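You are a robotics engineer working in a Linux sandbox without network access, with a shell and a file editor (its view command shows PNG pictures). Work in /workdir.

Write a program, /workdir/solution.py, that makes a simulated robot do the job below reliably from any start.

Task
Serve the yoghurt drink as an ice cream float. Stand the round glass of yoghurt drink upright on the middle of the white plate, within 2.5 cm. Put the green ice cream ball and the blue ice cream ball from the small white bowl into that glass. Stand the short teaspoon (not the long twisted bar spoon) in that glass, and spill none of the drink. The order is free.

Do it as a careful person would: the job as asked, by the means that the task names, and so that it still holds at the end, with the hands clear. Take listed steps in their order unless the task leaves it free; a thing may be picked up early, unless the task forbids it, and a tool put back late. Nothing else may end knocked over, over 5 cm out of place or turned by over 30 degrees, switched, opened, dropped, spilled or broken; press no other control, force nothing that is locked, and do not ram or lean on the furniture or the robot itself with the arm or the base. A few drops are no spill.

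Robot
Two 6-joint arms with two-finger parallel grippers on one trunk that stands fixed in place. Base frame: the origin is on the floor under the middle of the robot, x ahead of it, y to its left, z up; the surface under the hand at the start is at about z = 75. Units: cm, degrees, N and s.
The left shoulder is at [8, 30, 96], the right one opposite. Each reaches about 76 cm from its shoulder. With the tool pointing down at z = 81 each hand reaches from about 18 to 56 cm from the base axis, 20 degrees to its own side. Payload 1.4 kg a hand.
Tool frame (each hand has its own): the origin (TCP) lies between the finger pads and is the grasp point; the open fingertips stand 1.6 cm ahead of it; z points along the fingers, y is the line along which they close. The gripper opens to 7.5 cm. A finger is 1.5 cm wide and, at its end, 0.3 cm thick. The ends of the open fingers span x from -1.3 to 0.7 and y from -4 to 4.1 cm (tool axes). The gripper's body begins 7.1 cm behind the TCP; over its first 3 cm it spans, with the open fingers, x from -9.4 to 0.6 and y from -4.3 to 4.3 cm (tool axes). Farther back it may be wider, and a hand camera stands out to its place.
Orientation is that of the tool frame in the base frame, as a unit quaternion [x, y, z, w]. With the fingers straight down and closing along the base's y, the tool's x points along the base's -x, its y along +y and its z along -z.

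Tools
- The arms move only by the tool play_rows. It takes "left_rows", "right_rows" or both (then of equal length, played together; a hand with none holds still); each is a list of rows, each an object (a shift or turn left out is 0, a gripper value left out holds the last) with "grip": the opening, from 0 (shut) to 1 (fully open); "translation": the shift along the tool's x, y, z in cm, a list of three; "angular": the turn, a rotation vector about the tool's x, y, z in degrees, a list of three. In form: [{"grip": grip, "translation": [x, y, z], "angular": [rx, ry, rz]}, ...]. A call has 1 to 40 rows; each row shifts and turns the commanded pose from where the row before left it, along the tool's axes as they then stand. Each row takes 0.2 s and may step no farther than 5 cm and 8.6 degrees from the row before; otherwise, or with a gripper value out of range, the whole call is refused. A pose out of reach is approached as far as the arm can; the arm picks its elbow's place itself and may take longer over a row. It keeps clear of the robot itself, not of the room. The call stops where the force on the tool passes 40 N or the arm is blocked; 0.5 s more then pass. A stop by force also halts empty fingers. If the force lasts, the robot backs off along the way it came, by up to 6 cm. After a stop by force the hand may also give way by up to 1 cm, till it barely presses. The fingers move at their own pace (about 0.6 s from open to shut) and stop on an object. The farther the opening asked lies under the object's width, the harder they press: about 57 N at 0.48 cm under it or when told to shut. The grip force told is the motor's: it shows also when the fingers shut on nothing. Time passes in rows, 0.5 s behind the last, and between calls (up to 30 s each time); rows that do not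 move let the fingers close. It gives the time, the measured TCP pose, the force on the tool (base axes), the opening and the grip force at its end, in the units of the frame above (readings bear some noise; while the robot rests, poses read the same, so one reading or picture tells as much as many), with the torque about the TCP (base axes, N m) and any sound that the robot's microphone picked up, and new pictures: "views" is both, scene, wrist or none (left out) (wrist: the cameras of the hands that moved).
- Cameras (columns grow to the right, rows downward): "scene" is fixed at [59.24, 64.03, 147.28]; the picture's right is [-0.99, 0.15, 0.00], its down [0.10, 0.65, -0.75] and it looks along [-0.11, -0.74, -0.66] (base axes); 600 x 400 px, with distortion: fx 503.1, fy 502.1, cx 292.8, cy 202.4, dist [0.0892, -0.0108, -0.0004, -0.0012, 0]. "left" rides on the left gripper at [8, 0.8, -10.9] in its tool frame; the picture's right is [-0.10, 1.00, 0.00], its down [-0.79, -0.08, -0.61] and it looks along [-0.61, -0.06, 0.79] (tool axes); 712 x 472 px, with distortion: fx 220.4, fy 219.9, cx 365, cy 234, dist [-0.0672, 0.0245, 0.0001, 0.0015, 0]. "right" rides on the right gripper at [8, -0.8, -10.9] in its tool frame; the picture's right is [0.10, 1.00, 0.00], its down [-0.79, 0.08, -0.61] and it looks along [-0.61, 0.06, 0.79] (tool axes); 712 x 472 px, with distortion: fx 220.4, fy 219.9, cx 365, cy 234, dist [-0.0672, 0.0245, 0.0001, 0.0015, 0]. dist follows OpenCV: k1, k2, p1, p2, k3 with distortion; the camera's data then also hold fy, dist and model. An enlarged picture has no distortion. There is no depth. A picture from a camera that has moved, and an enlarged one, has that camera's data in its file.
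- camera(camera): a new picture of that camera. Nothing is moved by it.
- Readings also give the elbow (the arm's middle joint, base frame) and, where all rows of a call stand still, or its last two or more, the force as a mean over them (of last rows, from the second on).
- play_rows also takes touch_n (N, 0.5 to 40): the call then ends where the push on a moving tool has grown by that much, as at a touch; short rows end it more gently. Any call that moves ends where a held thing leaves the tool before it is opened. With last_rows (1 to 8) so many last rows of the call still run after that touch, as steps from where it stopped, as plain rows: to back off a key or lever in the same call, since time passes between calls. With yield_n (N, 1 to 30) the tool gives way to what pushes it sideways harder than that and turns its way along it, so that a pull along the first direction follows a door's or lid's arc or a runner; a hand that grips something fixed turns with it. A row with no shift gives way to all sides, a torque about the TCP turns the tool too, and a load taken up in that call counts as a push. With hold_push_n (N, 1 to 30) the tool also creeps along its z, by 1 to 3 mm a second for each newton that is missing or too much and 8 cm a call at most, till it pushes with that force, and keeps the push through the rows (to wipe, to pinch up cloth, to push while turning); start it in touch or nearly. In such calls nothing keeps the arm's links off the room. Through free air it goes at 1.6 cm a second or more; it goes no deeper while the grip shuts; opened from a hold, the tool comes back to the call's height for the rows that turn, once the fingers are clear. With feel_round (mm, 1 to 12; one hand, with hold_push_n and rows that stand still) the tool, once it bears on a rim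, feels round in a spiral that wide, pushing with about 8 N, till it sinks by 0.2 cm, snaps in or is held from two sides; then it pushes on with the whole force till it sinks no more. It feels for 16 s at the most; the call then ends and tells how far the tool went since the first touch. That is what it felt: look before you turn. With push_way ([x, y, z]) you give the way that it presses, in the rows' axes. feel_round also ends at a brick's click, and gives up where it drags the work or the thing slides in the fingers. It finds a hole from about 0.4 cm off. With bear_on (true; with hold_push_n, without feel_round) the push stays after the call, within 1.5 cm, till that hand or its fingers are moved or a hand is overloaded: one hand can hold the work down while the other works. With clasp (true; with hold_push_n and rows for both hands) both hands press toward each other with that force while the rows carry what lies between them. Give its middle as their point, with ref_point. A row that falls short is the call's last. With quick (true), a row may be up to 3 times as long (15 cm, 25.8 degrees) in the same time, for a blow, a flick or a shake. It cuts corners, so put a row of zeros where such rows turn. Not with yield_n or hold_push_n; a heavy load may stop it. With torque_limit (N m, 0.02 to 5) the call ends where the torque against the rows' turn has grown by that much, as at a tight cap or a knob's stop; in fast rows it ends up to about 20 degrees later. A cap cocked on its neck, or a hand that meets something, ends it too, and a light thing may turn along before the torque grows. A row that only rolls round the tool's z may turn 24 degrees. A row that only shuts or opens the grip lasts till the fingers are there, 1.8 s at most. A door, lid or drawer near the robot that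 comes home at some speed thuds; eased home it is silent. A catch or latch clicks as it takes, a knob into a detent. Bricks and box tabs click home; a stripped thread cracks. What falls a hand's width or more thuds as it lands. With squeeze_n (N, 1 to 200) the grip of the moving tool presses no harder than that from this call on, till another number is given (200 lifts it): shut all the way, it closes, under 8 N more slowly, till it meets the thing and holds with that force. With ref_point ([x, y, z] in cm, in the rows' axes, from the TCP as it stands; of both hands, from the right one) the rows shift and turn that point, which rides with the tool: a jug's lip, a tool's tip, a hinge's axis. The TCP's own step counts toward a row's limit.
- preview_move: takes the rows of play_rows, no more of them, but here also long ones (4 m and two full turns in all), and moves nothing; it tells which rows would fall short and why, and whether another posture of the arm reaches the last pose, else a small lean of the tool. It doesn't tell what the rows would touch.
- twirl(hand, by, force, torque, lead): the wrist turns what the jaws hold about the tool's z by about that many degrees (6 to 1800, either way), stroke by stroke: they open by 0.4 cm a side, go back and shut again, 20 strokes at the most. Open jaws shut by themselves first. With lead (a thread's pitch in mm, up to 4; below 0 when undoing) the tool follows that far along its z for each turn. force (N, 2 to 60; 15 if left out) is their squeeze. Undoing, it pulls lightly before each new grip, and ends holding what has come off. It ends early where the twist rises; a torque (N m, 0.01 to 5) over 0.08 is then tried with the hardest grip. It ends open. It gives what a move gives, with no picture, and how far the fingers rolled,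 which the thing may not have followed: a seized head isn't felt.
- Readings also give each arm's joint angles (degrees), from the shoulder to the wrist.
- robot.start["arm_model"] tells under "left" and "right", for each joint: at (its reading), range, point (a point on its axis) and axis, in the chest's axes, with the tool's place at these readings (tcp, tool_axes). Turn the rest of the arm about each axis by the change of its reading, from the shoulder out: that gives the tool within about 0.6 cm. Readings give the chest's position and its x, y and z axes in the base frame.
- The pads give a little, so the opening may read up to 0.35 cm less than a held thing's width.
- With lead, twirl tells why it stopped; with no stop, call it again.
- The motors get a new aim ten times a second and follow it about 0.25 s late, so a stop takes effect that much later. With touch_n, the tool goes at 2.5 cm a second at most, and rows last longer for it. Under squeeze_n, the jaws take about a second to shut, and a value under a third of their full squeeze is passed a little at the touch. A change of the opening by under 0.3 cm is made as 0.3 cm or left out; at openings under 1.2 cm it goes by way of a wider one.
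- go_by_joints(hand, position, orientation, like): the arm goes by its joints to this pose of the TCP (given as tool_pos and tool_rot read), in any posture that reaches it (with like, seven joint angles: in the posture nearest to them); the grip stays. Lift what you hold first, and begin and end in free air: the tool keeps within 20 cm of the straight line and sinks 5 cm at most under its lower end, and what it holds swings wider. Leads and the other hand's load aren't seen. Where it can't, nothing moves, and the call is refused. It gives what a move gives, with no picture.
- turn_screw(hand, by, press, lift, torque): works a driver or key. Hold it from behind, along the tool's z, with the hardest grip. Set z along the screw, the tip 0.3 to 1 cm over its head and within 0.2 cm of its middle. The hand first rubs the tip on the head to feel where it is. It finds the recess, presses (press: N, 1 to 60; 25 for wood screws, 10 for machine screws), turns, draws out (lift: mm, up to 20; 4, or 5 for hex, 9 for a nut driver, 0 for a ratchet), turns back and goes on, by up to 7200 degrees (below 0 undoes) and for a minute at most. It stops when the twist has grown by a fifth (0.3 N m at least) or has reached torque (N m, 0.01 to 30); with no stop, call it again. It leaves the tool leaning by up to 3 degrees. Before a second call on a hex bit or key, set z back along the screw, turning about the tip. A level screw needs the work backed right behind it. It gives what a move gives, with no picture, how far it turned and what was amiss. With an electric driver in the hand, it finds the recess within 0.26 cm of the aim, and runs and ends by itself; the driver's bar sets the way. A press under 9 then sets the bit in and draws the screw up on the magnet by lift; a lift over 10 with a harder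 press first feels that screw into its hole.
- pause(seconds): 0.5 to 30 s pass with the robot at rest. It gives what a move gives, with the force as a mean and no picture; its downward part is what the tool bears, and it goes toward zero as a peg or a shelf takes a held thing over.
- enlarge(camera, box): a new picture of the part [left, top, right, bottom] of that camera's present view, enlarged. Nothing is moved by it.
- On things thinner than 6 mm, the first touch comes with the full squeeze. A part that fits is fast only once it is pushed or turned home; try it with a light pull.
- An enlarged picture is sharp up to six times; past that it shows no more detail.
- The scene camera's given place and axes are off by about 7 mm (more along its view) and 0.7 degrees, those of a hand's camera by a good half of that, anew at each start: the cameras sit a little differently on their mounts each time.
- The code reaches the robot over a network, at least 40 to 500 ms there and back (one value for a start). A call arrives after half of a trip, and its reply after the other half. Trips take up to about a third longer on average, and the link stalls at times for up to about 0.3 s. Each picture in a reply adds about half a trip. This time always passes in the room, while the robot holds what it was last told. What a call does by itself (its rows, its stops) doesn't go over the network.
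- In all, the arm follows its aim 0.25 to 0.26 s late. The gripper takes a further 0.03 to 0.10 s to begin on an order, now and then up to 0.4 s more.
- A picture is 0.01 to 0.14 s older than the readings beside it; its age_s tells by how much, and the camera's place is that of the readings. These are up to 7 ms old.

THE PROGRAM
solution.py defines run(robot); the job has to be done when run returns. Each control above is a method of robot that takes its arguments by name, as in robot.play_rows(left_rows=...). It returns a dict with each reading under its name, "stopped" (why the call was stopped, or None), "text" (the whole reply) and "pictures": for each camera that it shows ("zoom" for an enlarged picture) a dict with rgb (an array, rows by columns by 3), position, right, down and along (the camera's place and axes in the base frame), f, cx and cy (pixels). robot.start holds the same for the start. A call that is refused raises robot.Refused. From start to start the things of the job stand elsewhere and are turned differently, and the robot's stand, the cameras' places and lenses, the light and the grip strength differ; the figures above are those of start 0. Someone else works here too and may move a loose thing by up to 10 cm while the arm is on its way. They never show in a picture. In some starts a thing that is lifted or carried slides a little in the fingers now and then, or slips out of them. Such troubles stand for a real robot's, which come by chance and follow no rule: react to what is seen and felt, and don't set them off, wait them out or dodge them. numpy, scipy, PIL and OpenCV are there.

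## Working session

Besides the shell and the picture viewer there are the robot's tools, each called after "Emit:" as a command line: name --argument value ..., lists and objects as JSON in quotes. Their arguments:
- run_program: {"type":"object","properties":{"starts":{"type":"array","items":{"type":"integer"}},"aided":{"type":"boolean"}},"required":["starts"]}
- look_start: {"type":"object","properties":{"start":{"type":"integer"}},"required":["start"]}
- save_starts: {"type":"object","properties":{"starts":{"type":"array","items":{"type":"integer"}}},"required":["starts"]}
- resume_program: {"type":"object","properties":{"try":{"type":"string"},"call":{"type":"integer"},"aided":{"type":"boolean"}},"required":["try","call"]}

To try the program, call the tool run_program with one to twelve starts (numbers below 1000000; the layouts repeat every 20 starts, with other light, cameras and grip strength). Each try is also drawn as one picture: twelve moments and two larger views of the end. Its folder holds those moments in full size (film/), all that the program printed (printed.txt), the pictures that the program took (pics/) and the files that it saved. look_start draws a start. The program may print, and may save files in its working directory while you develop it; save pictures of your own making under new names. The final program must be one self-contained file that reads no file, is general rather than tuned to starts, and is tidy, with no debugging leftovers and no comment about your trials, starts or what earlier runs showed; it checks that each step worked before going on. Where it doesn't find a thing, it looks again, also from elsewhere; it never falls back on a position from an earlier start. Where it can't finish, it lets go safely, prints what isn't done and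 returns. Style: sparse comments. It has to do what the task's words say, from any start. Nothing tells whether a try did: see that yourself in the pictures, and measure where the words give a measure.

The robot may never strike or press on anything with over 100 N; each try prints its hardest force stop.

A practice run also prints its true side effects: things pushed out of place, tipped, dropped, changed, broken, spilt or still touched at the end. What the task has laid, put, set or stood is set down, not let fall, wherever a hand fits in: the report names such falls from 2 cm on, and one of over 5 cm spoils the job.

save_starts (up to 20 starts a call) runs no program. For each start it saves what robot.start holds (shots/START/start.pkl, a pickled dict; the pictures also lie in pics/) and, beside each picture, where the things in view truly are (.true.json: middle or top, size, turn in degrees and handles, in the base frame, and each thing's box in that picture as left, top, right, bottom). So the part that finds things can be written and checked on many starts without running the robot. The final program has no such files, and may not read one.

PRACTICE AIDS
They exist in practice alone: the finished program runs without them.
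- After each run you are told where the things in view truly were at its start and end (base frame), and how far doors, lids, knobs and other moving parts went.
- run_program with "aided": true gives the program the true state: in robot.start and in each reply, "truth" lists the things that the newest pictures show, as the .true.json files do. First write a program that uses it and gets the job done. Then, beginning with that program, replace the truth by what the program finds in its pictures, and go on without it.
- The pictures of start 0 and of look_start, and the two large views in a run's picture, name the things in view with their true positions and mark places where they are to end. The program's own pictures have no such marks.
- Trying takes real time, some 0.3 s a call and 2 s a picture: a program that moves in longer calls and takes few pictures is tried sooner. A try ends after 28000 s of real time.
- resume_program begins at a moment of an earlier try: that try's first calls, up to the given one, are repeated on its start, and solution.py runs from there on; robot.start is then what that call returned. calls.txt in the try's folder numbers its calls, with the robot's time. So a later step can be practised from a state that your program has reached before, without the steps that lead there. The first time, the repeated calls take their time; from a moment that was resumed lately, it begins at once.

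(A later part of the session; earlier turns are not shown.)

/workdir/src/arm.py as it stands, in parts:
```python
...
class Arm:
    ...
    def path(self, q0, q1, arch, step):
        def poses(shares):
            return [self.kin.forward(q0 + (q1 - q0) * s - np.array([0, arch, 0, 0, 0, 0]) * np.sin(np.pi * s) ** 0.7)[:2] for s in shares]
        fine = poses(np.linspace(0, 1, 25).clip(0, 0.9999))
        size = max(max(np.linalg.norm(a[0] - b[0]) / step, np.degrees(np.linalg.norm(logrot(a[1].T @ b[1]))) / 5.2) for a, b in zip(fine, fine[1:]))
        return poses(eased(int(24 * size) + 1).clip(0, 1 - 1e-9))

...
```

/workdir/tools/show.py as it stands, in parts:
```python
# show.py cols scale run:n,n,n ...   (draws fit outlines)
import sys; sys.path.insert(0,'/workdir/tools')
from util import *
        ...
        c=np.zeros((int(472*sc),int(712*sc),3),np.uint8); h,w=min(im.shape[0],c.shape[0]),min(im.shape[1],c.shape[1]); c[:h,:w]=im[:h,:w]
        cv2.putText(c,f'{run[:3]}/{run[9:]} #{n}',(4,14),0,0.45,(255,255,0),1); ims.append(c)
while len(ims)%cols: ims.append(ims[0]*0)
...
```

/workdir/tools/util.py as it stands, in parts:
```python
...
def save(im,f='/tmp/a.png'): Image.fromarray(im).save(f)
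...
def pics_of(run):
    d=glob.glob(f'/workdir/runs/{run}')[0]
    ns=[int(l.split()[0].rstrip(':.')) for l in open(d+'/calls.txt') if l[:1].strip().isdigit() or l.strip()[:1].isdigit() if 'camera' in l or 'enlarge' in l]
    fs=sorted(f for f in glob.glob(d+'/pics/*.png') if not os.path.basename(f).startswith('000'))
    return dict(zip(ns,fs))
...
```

Emit:
run_program --starts '[2,14,12]' --aided true

```text
start 2: the program ran to its end; ended at 387 s after 175 calls; force stops 0; side effects: none; picture: runs/026_start2/film.png
truly, at the start (base frame, cm): round glass middle [70.2, -5.9, 79.6], turned -90.0 degrees; side plate middle [26.8, -4.8, 76.0], turned -89.0 degrees; green ice cream ball middle [33.0, -26.0, 76.7], turned -90.0 degrees; blue ice cream ball middle [35.0, -22.0, 76.7], turned -90.0 degrees; teaspoon middle [42.2, 17.7, 75.7], turned 167.0 degrees; glass top [70.2, -5.9, 75.4], turned -90.0 degrees; mug middle [42.0, 34.5, 79.7], turned 110.0 degrees; small bowl middle [34.0, -24.0, 77.3], turned -90.0 degrees; tall glass middle [44.0, 45.0, 82.5], turned -90.0 degrees; paper straw middle [42.3, 53.1, 85.8], turned -84.0 degrees; paper straw middle [43.5, 53.5, 85.8], turned -50.0 degrees; paper straw middle [44.3, 54.1, 85.8], turned -37.0 degrees; paper straw middle [44.7, 54.8, 85.8], turned -26.0 degrees; paper straw middle [39.5, 58.0, 85.8], turned 145.0 degrees; paper straw middle [45.0, 55.7, 85.8], turned -14.0 degrees; paper straw middle [40.2, 58.6, 85.8], turned 134.0 degrees
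truly, at the end (base frame, cm): round glass middle [70.2, -5.9, 79.6], turned -90.0 degrees; side plate middle [26.8, -4.8, 76.0], turned -89.0 degrees; green ice cream ball middle [33.0, -26.0, 76.7], turned -90.0 degrees; blue ice cream ball middle [35.0, -22.0, 76.7], turned -90.0 degrees; teaspoon middle [34.0, 18.4, 75.7], turned 41.0 degrees; glass top [70.2, -5.9, 75.4], turned -90.0 degrees; mug middle [42.0, 34.5, 79.7], turned 110.0 degrees; opened yoghurt bottle middle [56.5, 25.0, 79.9], turned 80.0 degrees; crumpled foil lid middle [60.1, 18.2, 75.3], turned -38.0 degrees; bar spoon middle [38.0, -50.0, 75.4], turned -90.0 degrees; tall glass middle [44.0, 45.0, 82.5], turned -90.0 degrees; foil lid of the white yoghurt bottle middle [72.9, 6.0, 84.6]; white yoghurt bottle middle [72.6, 5.9, 79.9], turned 110.0 degrees; small bowl middle [34.0, -24.0, 77.3], turned -90.0 degrees; foil lid of the dark blue yoghurt bottle middle [75.9, 0.2, 84.6]; dark blue yoghurt bottle middle [75.6, 0.2, 79.9], turned 99.0 degrees
truly, parts that move: syrup pump slides from 0 (shut) to 13 (open) mm: -0 at the start, -0 to -0 on the way, -0 at the end; cold key of the frother slides from 0 (shut) to 2 (open) mm: -0 at the start, -0 to -0 on the way, -0 at the end
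left 25 shut t16 0.68/49.8 | s7 t12 0.72/42.0 | s7p t13 0.7/35.3 | s200p t13 0.76/9.1 | up t11 dz-1.3 0.75/9.1 | later t13 dz-1.3 0.75/9.2
left 25 shut t18 0.75/11.2 | s7 t18 0.72/31.2 | s7p t18 0.7/38.1 | s200p t18 0.76/8.6 | s12p t17 0.73/24.5
   trouble the left arm halted: stopped in row 10 (left hand): the held thing left the tool; the commanded pose is now the measured one
left 25 shut t4 0.82/6.3 | s7 t5 0.75/21.9 | s7p t5 0.73/33.3 | s200p t6 0.79/8.0 | up t13 dz-1.9 0.79/7.5 | later t17 dz-2.3 0.79/8.1
   trouble the teaspoon is not where it was

start 14: the program ran to its end; ended at 449 s after 148 calls; force stops 0; side effects: small spoon is still touched; picture: runs/026_start14/film.png
truly, at the start (base frame, cm): round glass middle [70.2, -10.9, 79.6], turned -90.0 degrees; side plate middle [27.4, -4.3, 76.0], turned 16.0 degrees; green ice cream ball middle [33.0, -31.0, 76.7], turned -90.0 degrees; blue ice cream ball middle [35.0, -27.0, 76.7], turned -90.0 degrees; teaspoon middle [24.2, 15.3, 75.7], turned -152.0 degrees; glass top [70.2, -10.9, 75.4], turned -90.0 degrees; small bowl middle [34.0, -29.0, 77.3], turned -90.0 degrees; mug middle [42.0, 29.5, 79.7], turned 110.0 degrees; paper straw middle [42.3, 48.1, 85.8], turned -84.0 degrees; tall glass middle [44.0, 40.0, 82.5], turned -90.0 degrees; paper straw middle [43.5, 48.5, 85.8], turned -50.0 degrees; paper straw middle [44.3, 49.1, 85.8], turned -37.0 degrees; paper straw middle [44.7, 49.8, 85.8], turned -26.0 degrees; paper straw middle [39.5, 53.0, 85.8], turned 145.0 degrees; paper straw middle [45.0, 50.7, 85.8], turned -14.0 degrees; paper straw middle [40.2, 53.6, 85.8], turned 134.0 degrees
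truly, at the end (base frame, cm): round glass middle [70.2, -10.9, 79.6], turned -90.0 degrees; side plate middle [27.4, -4.3, 76.0], turned 16.0 degrees; green ice cream ball middle [33.0, -31.0, 76.7], turned -90.0 degrees; blue ice cream ball middle [35.0, -27.0, 76.7], turned -90.0 degrees; teaspoon middle [17.0, 9.7, 83.4], turned -157.0 degrees; glass top [70.2, -10.9, 75.4], turned -90.0 degrees; bar spoon middle [38.0, -55.0, 75.4], turned -90.0 degrees; small bowl middle [34.0, -29.0, 77.3], turned -90.0 degrees; mug middle [42.0, 29.5, 79.7], turned 110.0 degrees; window handle middle [9.6, -84.9, 128.7], turned to 0.0 degrees (shut 0.0, open 90.0)
truly, parts that move: window handle turns from 0 (shut) to 90 (open) degrees: 0 at the start, 0 to 0 on the way, 0 at the end; syrup pump slides from 0 (shut) to 13 (open) mm: -0 at the start, -0 to -0 on the way, -0 at the end; cold key of the frother slides from 0 (shut) to 2 (open) mm: -0 at the start, -0 to -0 on the way, -0 at the end
   trouble the teaspoon is not where it was
left 25 shut t0 0.9/5.6 | s7 t0 0.83/23.7 | s7p t0 0.85/19.5 | s200p t0 0.83/31.6 | s12p t0 0.83/30.8 | up t1 dz-1.2 0.83/30.7 | later t3 dz-1.4 0.83/30.7
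   trouble the teaspoon was not found
   trouble the teaspoon was not found

start 12: the program ran to its end; ended at 400 s after 196 calls; force stops 0; side effects: small spoon is still touched; picture: runs/026_start12/film.png
truly, at the start (base frame, cm): round glass middle [70.2, 4.1, 79.6], turned -90.0 degrees; side plate middle [26.4, 7.6, 76.0], turned -98.0 degrees; green ice cream ball middle [33.0, -16.0, 76.7], turned -90.0 degrees; blue ice cream ball middle [35.0, -12.0, 76.7], turned -90.0 degrees; teaspoon middle [33.2, 24.2, 75.7], turned -142.0 degrees; glass top [70.2, 4.1, 75.4], turned -90.0 degrees; small bowl middle [34.0, -14.0, 77.3], turned -90.0 degrees; mug middle [42.0, 44.5, 79.7], turned 110.0 degrees; bar spoon middle [38.0, -40.0, 75.4], turned -90.0 degrees
truly, at the end (base frame, cm): round glass middle [70.2, 4.1, 79.6], turned -90.0 degrees; side plate middle [26.4, 7.6, 76.0], turned -98.0 degrees; green ice cream ball middle [33.0, -16.0, 76.7], turned -90.0 degrees; blue ice cream ball middle [35.0, -12.0, 76.7], turned -90.0 degrees; teaspoon middle [32.9, 23.9, 86.0], turned -126.0 degrees; glass top [70.2, 4.1, 75.4], turned -90.0 degrees; mug middle [42.0, 44.5, 79.7], turned 110.0 degrees; opened yoghurt bottle middle [56.5, 35.0, 79.9], turned 80.0 degrees; crumpled foil lid middle [60.1, 28.2, 75.3], turned -38.0 degrees; tall glass middle [44.0, 55.0, 82.5], turned -90.0 degrees; bar spoon middle [38.0, -40.0, 75.4], turned -90.0 degrees; paper straw middle [42.3, 63.1, 85.8], turned -84.0 degrees; paper straw middle [43.5, 63.5, 85.8], turned -50.0 degrees; paper straw middle [44.3, 64.1, 85.8], turned -37.0 degrees; paper straw middle [44.7, 64.8, 85.8], turned -26.0 degrees; foil lid of the white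 yoghurt bottle middle [72.9, 16.0, 84.6]
truly, parts that move: kitchen scale tare button slides from 0 (shut) to 2 (open) mm: -0 at the start, -0 to -0 on the way, -0 at the end; syrup pump slides from 0 (shut) to 13 (open) mm: -0 at the start, -0 to -0 on the way, -0 at the end
left 15 shut t90 0.27/8.2 | s7 t89 0.23/21.9 | s7p t90 0.23/28.5 | s200p t89 0.3/7.0 | up t88 dz-0.4 0.3/7.7 | later t89 dz-0.5 0.3/7.4
left 10 shut t18 0.72/35.2 | s7 t18 0.72/34.5 | s7p t18 0.72/34.1 | s200p t18 0.8/6.6 | s12p t18 0.76/21.8 | up t17 dz-0.8 0.76/21.2 | later t18 dz-0.9 0.76/21.9
left 15 shut t18 0.72/32.9 | s7 t18 0.72/35.4 | s7p t18 0.72/35.4 | s200p t18 0.8/7.4 | up t17 dz-0.8 0.8/7.3 | later t18 dz-0.9 0.8/7.2
left 10 shut t18 0.72/31.7 | s7 t18 0.72/33.1 | s7p t18 0.72/33.4 | s200p t18 0.8/6.8 | s12p t18 0.72/38.7 | up t18 dz-0.8 0.72/38.5 | later t19 dz-0.9 0.72/38.5
   trouble the left arm halted: stopped in row 2 (left hand): the held thing left the tool; the commanded pose is now the measured one
```

```bash
cd /workdir; grep -h "fit spoon\|trouble\|spoon plan" runs/026_start2/moves.txt | cut -c1-150 | tail -6; python3 - <<'EOF'
import sys; sys.path.insert(0,'/workdir/tools')
from util import *
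ims=[]
for run,n in (('015_start2',163),('015_start9',148),('015_start14',131),('015_start14',128),('015_start11',181),('015_start13',190),('015_start12',229),('015_start12',232)):
    im=np.array(Image.open(pics_of(run)[n]).convert('RGB')); print(im.shape)
    im=cv2.resize(im,(480,318),interpolation=cv2.INTER_AREA); cv2.putText(im,f'{run[9:]} #{n}',(4,14),0,0.5,(255,255,0),1); ims.append(im)
save(np.vstack([np.hstack(ims[:4]),np.hstack(ims[4:])]))
EOF
```

```text
[130 285s] fit spoon [41.18 14.4  75.  ] 36 score 0.77 d=[-0.32 -2.    0.4 ] -4 tcp [38.3  12.55 80.67]
[168 366s] fit spoon [43.18 14.52 75.  ] 36 score 0.74 d=[ 0.98 -1.58  0.1 ] -5 tcp [37.83 16.06 93.13]
[172 379s] fit spoon [42.3  14.27 75.  ] 38 score 0.83 d=[ 0.1  -1.83  0.1 ] -2 tcp [39.89 12.34 86.4 ]
[172 379s] spoon plan left (-3.9, 25, 1, 0) False True
[174 383s] fit spoon [29.5   1.47 75.  ] 30 score 0.0 d=[ -4.5  -16.93   0.4 ] -10 tcp [39.34 11.47 81.01]
[174 383s] fit spoon [29.5   7.47 75.  ] 30 score 0.0 d=[ -4.5  -10.93   0.4 ] -10 tcp [39.34 11.47 81.01]
(475, 712, 3)
(475, 712, 3)
(475, 712, 3)
(475, 712, 3)
(475, 712, 3)
(475, 712, 3)
(475, 712, 3)
(475, 712, 3)
```

View /tmp/a.png

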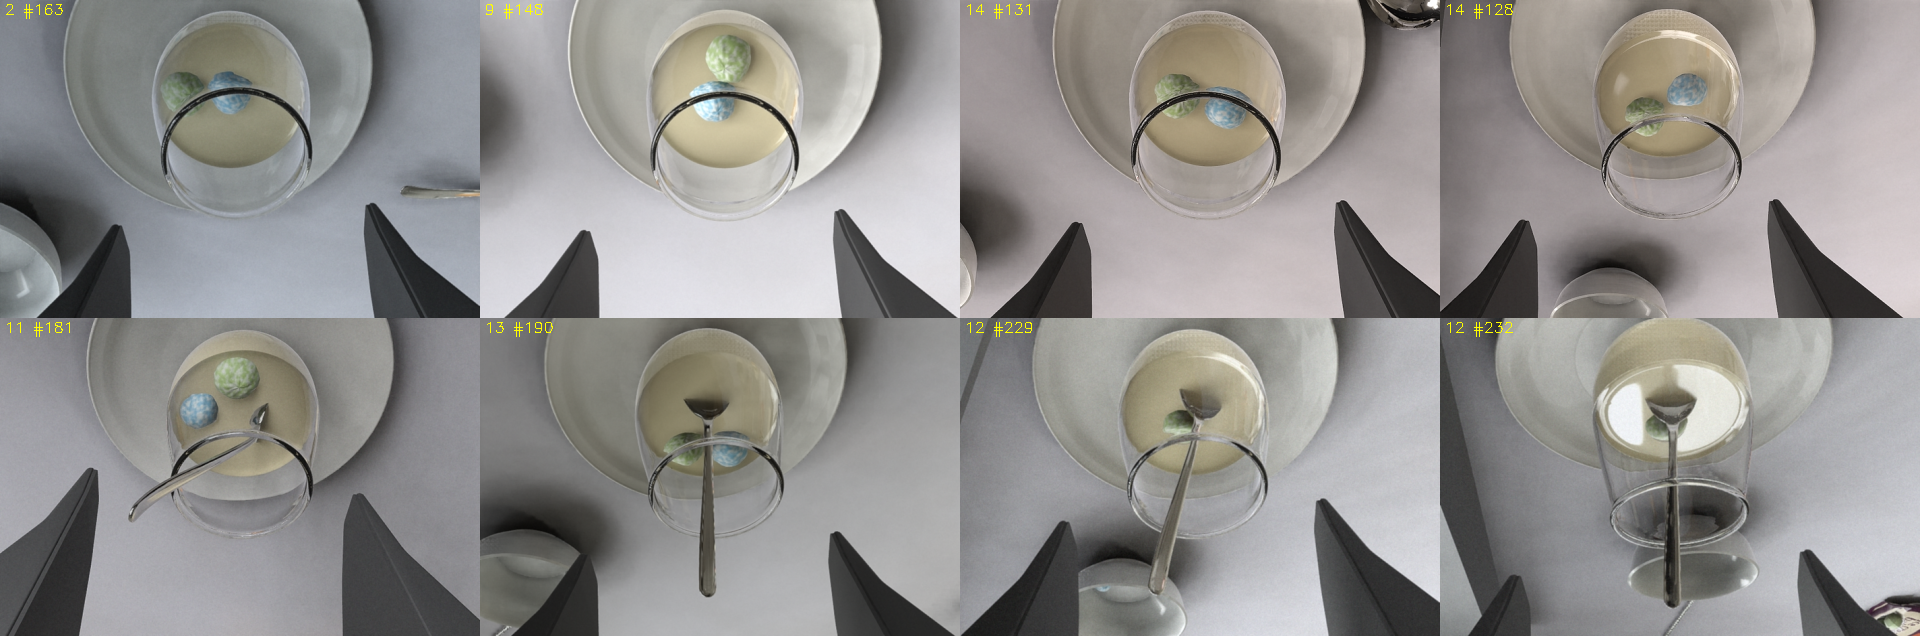

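```bash
cd /workdir && cat build.sh && wc -l src/*.py && cat src/base.py src/find.py
```

```text
#!/bin/bash
# build.sh [final]
cd /workdir/src
if [ "$1" = final ]; then cat base.py find.py fit.py see.py arm.py room.py job.py | grep -v '#D$' > ../solution.py
else cat base.py find.py fit.py see.py arm.py room.py dev.py job.py > ../solution.py; fi
python3 -m py_compile ../solution.py && wc -l ../solution.py
  218 src/arm.py
   45 src/arm0.py
   96 src/arm1.py
  106 src/base.py
   81 src/dev.py
   19 src/e1.py
   28 src/e2.py
   31 src/e3.py
   40 src/e4.py
   71 src/e5.py
   52 src/e6.py
  170 src/find.py
   59 src/fit.py
  728 src/job.py
   88 src/room.py
  166 src/see.py
 1998 total
import contextlib
import copy
import itertools
from typing import NamedTuple

import numpy as np
import cv2
from scipy.ndimage import distance_transform_edt, map_coordinates
from scipy.spatial.transform import Rotation as Rot

UP = np.array([0.0, 0.0, 1.0])


def unit(v):
    v = np.asarray(v, float)
    return v / np.linalg.norm(v, axis=-1, keepdims=True)


def rotvec(v):
    return Rot.from_rotvec(v).as_matrix()


def logrot(R):
    return Rot.from_matrix(R).as_rotvec()


def tool_frame(yaw, pitch, roll=0.0):
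    """Fingers down, pitched outward by pitch toward the heading yaw, then rolled about them."""
    down = np.diag([-1.0, 1.0, -1.0])
    return Rot.from_euler('ZY', [yaw, -pitch], degrees=True).as_matrix() @ down @ rotvec([0, 0, np.radians(roll)])


class View:
    def __init__(self, pic):
        self.rgb = np.asarray(pic['rgb'])
        self.p = np.array(pic['position'], float)
        u, _, vt = np.linalg.svd(np.array([pic['right'], pic['down'], pic['along']], float).T)
        self.R = u @ vt
        self.K = np.array([[pic['f'], 0, pic['cx']], [0, pic.get('fy', pic['f']), pic['cy']], [0, 0, 1]], float)
        self.dist = np.array(pic.get('dist', np.zeros(5)), float)
        self.open = np.ones(self.rgb.shape[:2], bool)

    def project(self, pts):
        c = (np.asarray(pts, float) - self.p) @ self.R
        z = np.maximum(c[..., 2], 1e-3)
        x, y = c[..., 0] / z, c[..., 1] / z
        k1, k2, p1, p2, k3 = self.dist
        r2 = x * x + y * y
        g = 1 + r2 * (k1 + r2 * (k2 + r2 * k3))
        xd = x * g + 2 * p1 * x * y + p2 * (r2 + 2 * x * x)
        yd = y * g + p1 * (r2 + 2 * y * y) + 2 * p2 * x * y
        return np.stack([self.K[0, 0] * xd + self.K[0, 2], self.K[1, 1] * yd + self.K[1, 2]], -1)

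    def sees(self, pts, margin=0):
        c = (np.asarray(pts, float) - self.p) @ self.R
        px, (h, w) = self.project(pts), self.rgb.shape[:2]
        ahead = c[..., 2] > 0.35 * np.linalg.norm(c, axis=-1)
        inside = np.all((px >= margin) & (px <= np.array([w, h]) - 1 - margin), axis=-1)
        return ahead & inside & self.open[px[..., 1].clip(0, h - 1).astype(int), px[..., 0].clip(0, w - 1).astype(int)]

    def rays(self, px):
        px = np.asarray(px, float)
        n = cv2.undistortPointsIter(px.reshape(-1, 1, 2), self.K, self.dist, None, None, (cv2.TERM_CRITERIA_COUNT, 20, 0))
        d = np.c_[n.reshape(-1, 2), np.ones(len(n))] @ self.R.T
        return unit(d).reshape(px.shape[:-1] + (3,))

    def on_plane(self, px, z):
        d = self.rays(px)
        return self.p + d * ((z - self.p[2]) / d[..., 2])[..., None]


class Kinematics:
    def __init__(self, model, chest_pos, chest_axes):
        C, c = np.array(chest_axes, float).T, np.array(chest_pos, float)
        self.live = [i for i, a in enumerate(model['axis']) if np.linalg.norm(a) > 0.5]
        self.at = np.array(model['at'])[self.live]
        self.range = np.array(model['range'])[self.live]
        self.point = np.array(model['point'])[self.live] @ C.T + c
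        self.axis = unit(np.array(model['axis'])[self.live] @ C.T)
        self.tcp = C @ np.array(model['tcp']) + c
        u, _, vt = np.linalg.svd(C @ np.array(model['tool_axes']).T)
        self.R0 = u @ vt

    def forward(self, q):
        R, t = np.eye(3), np.zeros(3)
        points, axes = [], []
        turns = rotvec(self.axis * np.radians(q - self.at)[:, None])
        for p, a, Q in zip(self.point, self.axis, turns):
            points.append(R @ p + t)
            axes.append(R @ a)
            t = t + R @ (p - Q @ p)
            R = R @ Q
        return R @ self.tcp + t, R @ self.R0, np.array(points), np.array(axes)

    def inverse(self, p, R, q0, margin=2.0):
        lo, hi = self.range[:, 0] + margin, self.range[:, 1] - margin
        q = np.clip(q0, lo, hi)
        for _ in range(40):
            pp, RR, pts, ax = self.forward(q)
            e = np.r_[p - pp, 20 * logrot(R @ RR.T)]
            if np.linalg.norm(e) < 0.02:
                break
            J = np.r_[np.cross(ax, pp - pts).T, 20 * ax.T]
            dq = np.degrees(np.linalg.solve(J.T @ J + 1.0 * np.eye(len(q)), J.T @ e))
            q = np.clip(q + dq * min(1, 25 / np.abs(dq).max()), lo, hi)
        return q, float(np.linalg.norm(e))

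TABLE = 75.0
PLATFORM = np.array([[-30, -43, 0], [16, 43, 84]])
PLATE_R, PLATE_H, PLATE_FLOOR = 8.42, 1.9, 0.6
BOWL_R, BOWL_H, BOWL_FLOOR = 5.8, 4.6, 0.5
BALL_R = 1.2
GLASS_Z = np.array([0, 0.3, 0.8, 1.5, 2.2, 3, 4, 5, 6, 7, 8, 8.8])
GLASS_R = np.array([2.66, 3.22, 3.6, 3.88, 3.99, 4.03, 4.0, 3.88, 3.68, 3.45, 3.22, 3.08])
RIM_R, RIM_H, DRINK_R, DRINK_H = 3.1, 9.05, 3.8, 3.2
SPOON_L = 14.0


def channels(rgb):
    """Log brightness, yellowness and greenness."""
    r, g, b = np.log(rgb.astype(np.float32) + 12).transpose(2, 0, 1)
    return np.dstack([(r + g + b) / 3, (r + g) / 2 - b, g - (r + b) / 2])


def blur(img, sigma):
    return cv2.GaussianBlur(img, (0, 0), sigma)


def correlate(img, kernel):
    return cv2.filter2D(img.astype(np.float32), -1, kernel.astype(np.float32), borderType=cv2.BORDER_CONSTANT)


class Plan:
    """A picture resampled onto level planes; rows run along x, columns along y."""

    def __init__(self, view, xs=(12, 90), ys=(-55, 60), cell=0.2):
        self.view, self.cell = view, cell
        self.x, self.y = np.arange(*xs, cell), np.arange(*ys, cell)
        self.source = channels(view.rgb)
        centre = np.array([self.x.mean(), self.y.mean(), TABLE])
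        per_cell = view.K[0, 0] * cell / np.linalg.norm(centre - view.p)
        if per_cell > 1.5:
            self.source = blur(self.source, 0.4 * per_cell)

    @classmethod
    def around(cls, view, centre, reach, cell):
        return cls(view, (centre[0] - reach, centre[0] + reach), (centre[1] - reach, centre[1] + reach), cell)

    def distance(self, centre):
        return np.hypot(self.x[:, None] - centre[0], self.y - centre[1])

    def points(self, z):
        return np.stack(np.broadcast_arrays(self.x[:, None], self.y[None], z), -1)

    def covered(self, z):
        """How far each place lies behind the edge of the robot's platform, as the camera sees it."""
        pts, eye = self.points(z), self.view.p
        overhead = pts + (eye - pts) * np.clip((PLATFORM[1, 2] - z) / (eye[2] - z), 0, 1)
        return np.minimum(PLATFORM[1, 0] - np.minimum(pts[..., 0] + 1, overhead[..., 0]), PLATFORM[1, 1] - np.abs(overhead[..., 1]))

    def layer(self, z):
        pts = self.points(z)
        px = self.view.project(pts).astype(np.float32)
        img = cv2.remap(self.source, px[..., 0], px[..., 1], cv2.INTER_LINEAR, borderMode=cv2.BORDER_REPLICATE)
        return img, self.view.sees(pts, 2) & (self.covered(z) < 0)

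    def offsets(self, reach):
        a = np.arange(-np.ceil(reach / self.cell), np.ceil(reach / self.cell) + 1) * self.cell
        return np.meshgrid(a, a, indexing='ij')

    def ring(self, z, radius, floor=0.012):
        """How well the edges round each place follow a level circle: 1 at most."""
        img, seen = self.layer(z)
        g = blur(img[..., 0], 0.8)
        gx, gy = cv2.Sobel(g, -1, 0, 1) / 8, cv2.Sobel(g, -1, 1, 0) / 8
        norm = seen / (blur(gx * gx + gy * gy, 1.0) + floor ** 2)
        dx, dy = self.offsets(radius + 1)
        k = np.exp(-0.5 * ((np.hypot(dx, dy) - radius) / (0.8 * self.cell)) ** 2)
        k, a = k / k.sum(), 2 * np.arctan2(dy, dx)
        return correlate((gx * gx - gy * gy) * norm, k * np.cos(a)) + correlate(2 * gx * gy * norm, k * np.sin(a))

    def disc(self, img, outer, inner=-1.0):
        r = np.hypot(*self.offsets(outer))
        k = (r <= outer) & (r > inner)
        return correlate(img, k / k.sum())

    def peaks(self, score, count=3, apart=4.0):
        score, out = score.copy(), []
        for _ in range(count):
            i, j = np.unravel_index(score.argmax(), score.shape)
            out.append((float(score[i, j]), np.array([self.x[i], self.y[j]])))
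            score[self.distance(out[-1][1]) < apart] = -np.inf
        return out

    def table_colour(self):
        img, seen = self.layer(TABLE)
        return np.median(img[seen] if seen.any() else self.source.reshape(-1, 3), axis=0)

    def plate(self):
        return self.ring(TABLE + PLATE_H, PLATE_R)

    def bowl(self):
        img, _ = self.layer(TABLE + BOWL_H)
        return self.ring(TABLE + BOWL_H, BOWL_R - 0.1) * np.minimum(self.disc(self.plain(img), BOWL_R - 0.8) / 0.3, 1)

    def glass(self, foot=TABLE):
        ref = self.table_colour()
        img, seen = self.layer(foot + DRINK_H)
        d = img - ref
        drink = np.clip(np.maximum(d[..., 1] / 0.2, (img[..., 0] - 5.35) / 0.1), 0, 1) * (d[..., 0] > -0.3) * (d[..., 1] < 0.6) * seen
        fill = self.disc(drink, DRINK_R - 0.5)
        return fill * (self.ring(foot + RIM_H, RIM_R) + self.ring(foot + DRINK_H, DRINK_R)).clip(0)

    def plain(self, img):
        """How much each place looks like bare counter or white china."""
        d = img - self.table_colour()
        gx, gy = np.gradient(blur(img[..., 0], 0.2 / self.cell), self.cell)
        odd = (d[..., 0] / 0.7) ** 4 + (d[..., 1] / 0.16) ** 2 + (d[..., 2] / 0.08) ** 2 + (gx * gx + gy * gy) / 0.35 ** 2
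        return np.exp(-odd)

    def tint(self, colour, z):
        img, seen = self.layer(z)
        d = img - self.table_colour()
        cold, warm = d[..., 2] - d[..., 1] / 2, d[..., 1] + 2 * d[..., 2] / 3
        tint = np.minimum(cold / 0.06, warm / 0.2) if colour == 'green' else np.minimum(cold / 0.15, -d[..., 1] / 0.15)
        return tint.clip(0, 1) * seen

    def ball(self, colour, z):
        img, tint = self.layer(z)[0], self.tint(colour, z)
        spot = self.disc(tint, BALL_R - 0.2) - 1.5 * self.disc(tint, BALL_R + 1.6, BALL_R + 0.7)
        return spot * np.minimum(self.disc(self.plain(img), BALL_R + 3, BALL_R + 0.7) / 0.5, 1)

    def spoons(self, z=TABLE, headings=range(0, 360, 6), where=True):
        """The likeliest teaspoons, each as score, middle and way from handle to bowl. A part may lie under the platform."""
        (img, seen), depth = self.layer(z + 0.7), self.covered(z + 0.7)
        level = (img[..., 0] * 40).astype(np.uint8)
        ground = cv2.medianBlur(level, 2 * int(3.5 / self.cell) + 1) / 40
        tint = np.linalg.norm(img[..., 1:] - self.table_colour()[1:], axis=-1)
        mark = np.tanh((np.hypot(img[..., 0] - ground, tint) / 0.2) ** 2) * self.view.sees(self.points(z + 0.7), 2) * (depth < 1.2)
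        for score, centre in self.peaks(self.plate(), 1):
            if score > 0.6:
                mark *= np.where(np.abs(self.distance(centre) - PLATE_R) < 1.0, 0.5, 1)
        under, clear = depth > -0.5, seen & (depth < -2)
        metal, plain = np.where(under, 0.55, mark), self.plain(img) * clear
        dx, dy = self.offsets(SPOON_L / 2 + 3)
        best, heading = np.full(seen.shape, -1.0), np.zeros(seen.shape)

        def mean(img, part):
            return correlate(img, part / part.sum())
        for h in np.radians(headings):
            u, v = dx * np.cos(h) + dy * np.sin(h), dy * np.cos(h) - dx * np.sin(h)
            oval, off, handle = np.hypot((u - 4.8) / 2.15, v / 1.45), np.abs(v), (u > -6.6) & (u < 1.8)
            neck, grip = mean(metal, handle & (u > -2) & (off < 0.22)), mean(metal, handle & (u < -2) & (off < 0.3))
            flank = np.maximum(*(mean(mark, handle & (side * v > 0.8) & (side * v < 1.6)) for side in (1, -1)))
            beyond = np.maximum(*(mean(mark, (side * u > 7.7) & (side * u < 10) & (off < 0.4)) for side in (1, -1)))
            cup = mean(metal, oval < 0.9) - mean(mark, (oval > 1.3) & (oval < 1.8))
            around = (np.abs(u) < 9.5) & (off < 3.5) & (oval > 1.5) & ((off > 1.3) | (u < -8))
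            score = cup.clip(0) ** 0.4 * ((neck - flank).clip(0) * (grip - flank).clip(0) * (grip - 0.7 * beyond).clip(0)) ** 0.2
            score *= np.minimum((mean(plain, around) + 0.05) / (0.75 * mean(clear, around) + 0.07), 1)
            score *= (4 - 5 * mean(under, (np.abs(u) < 7) & (off < 0.3))).clip(0, 1)
            heading[score > best], best = h, np.maximum(best, score)
        for score, xy in self.peaks(best * where, 3, 6.0):
            h = heading.flat[self.distance(xy).argmin()]
            way = np.array([np.cos(h), np.sin(h), 0])
            if not self.long_stem(mark, xy + 4.8 * way[:2], h):
                yield score, np.r_[xy, z], way

    def long_stem(self, mark, scoop, heading):
        """Whether the stem runs on past where a teaspoon's would end."""
        angle = heading + np.radians(np.linspace(-12, 12, 33))[:, None, None]
        back, aside = np.arange(3, 17, 0.25)[:, None], np.array([-0.9, 0, 0.9])
        x, y = scoop[0] - back * np.cos(angle) - aside * np.sin(angle), scoop[1] - back * np.sin(angle) + aside * np.cos(angle)
        across = map_coordinates(mark, [(x - self.x[0]) / self.cell, (y - self.y[0]) / self.cell], order=1)
        ridge = across[..., 1] - across[..., ::2].max(-1)
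        ridge = ridge[ridge.sum(1).argmax()]
        return ridge[back[:, 0] > 13].mean() > max(0.4 * ridge[back[:, 0] < 11].mean(), 0.1)
```

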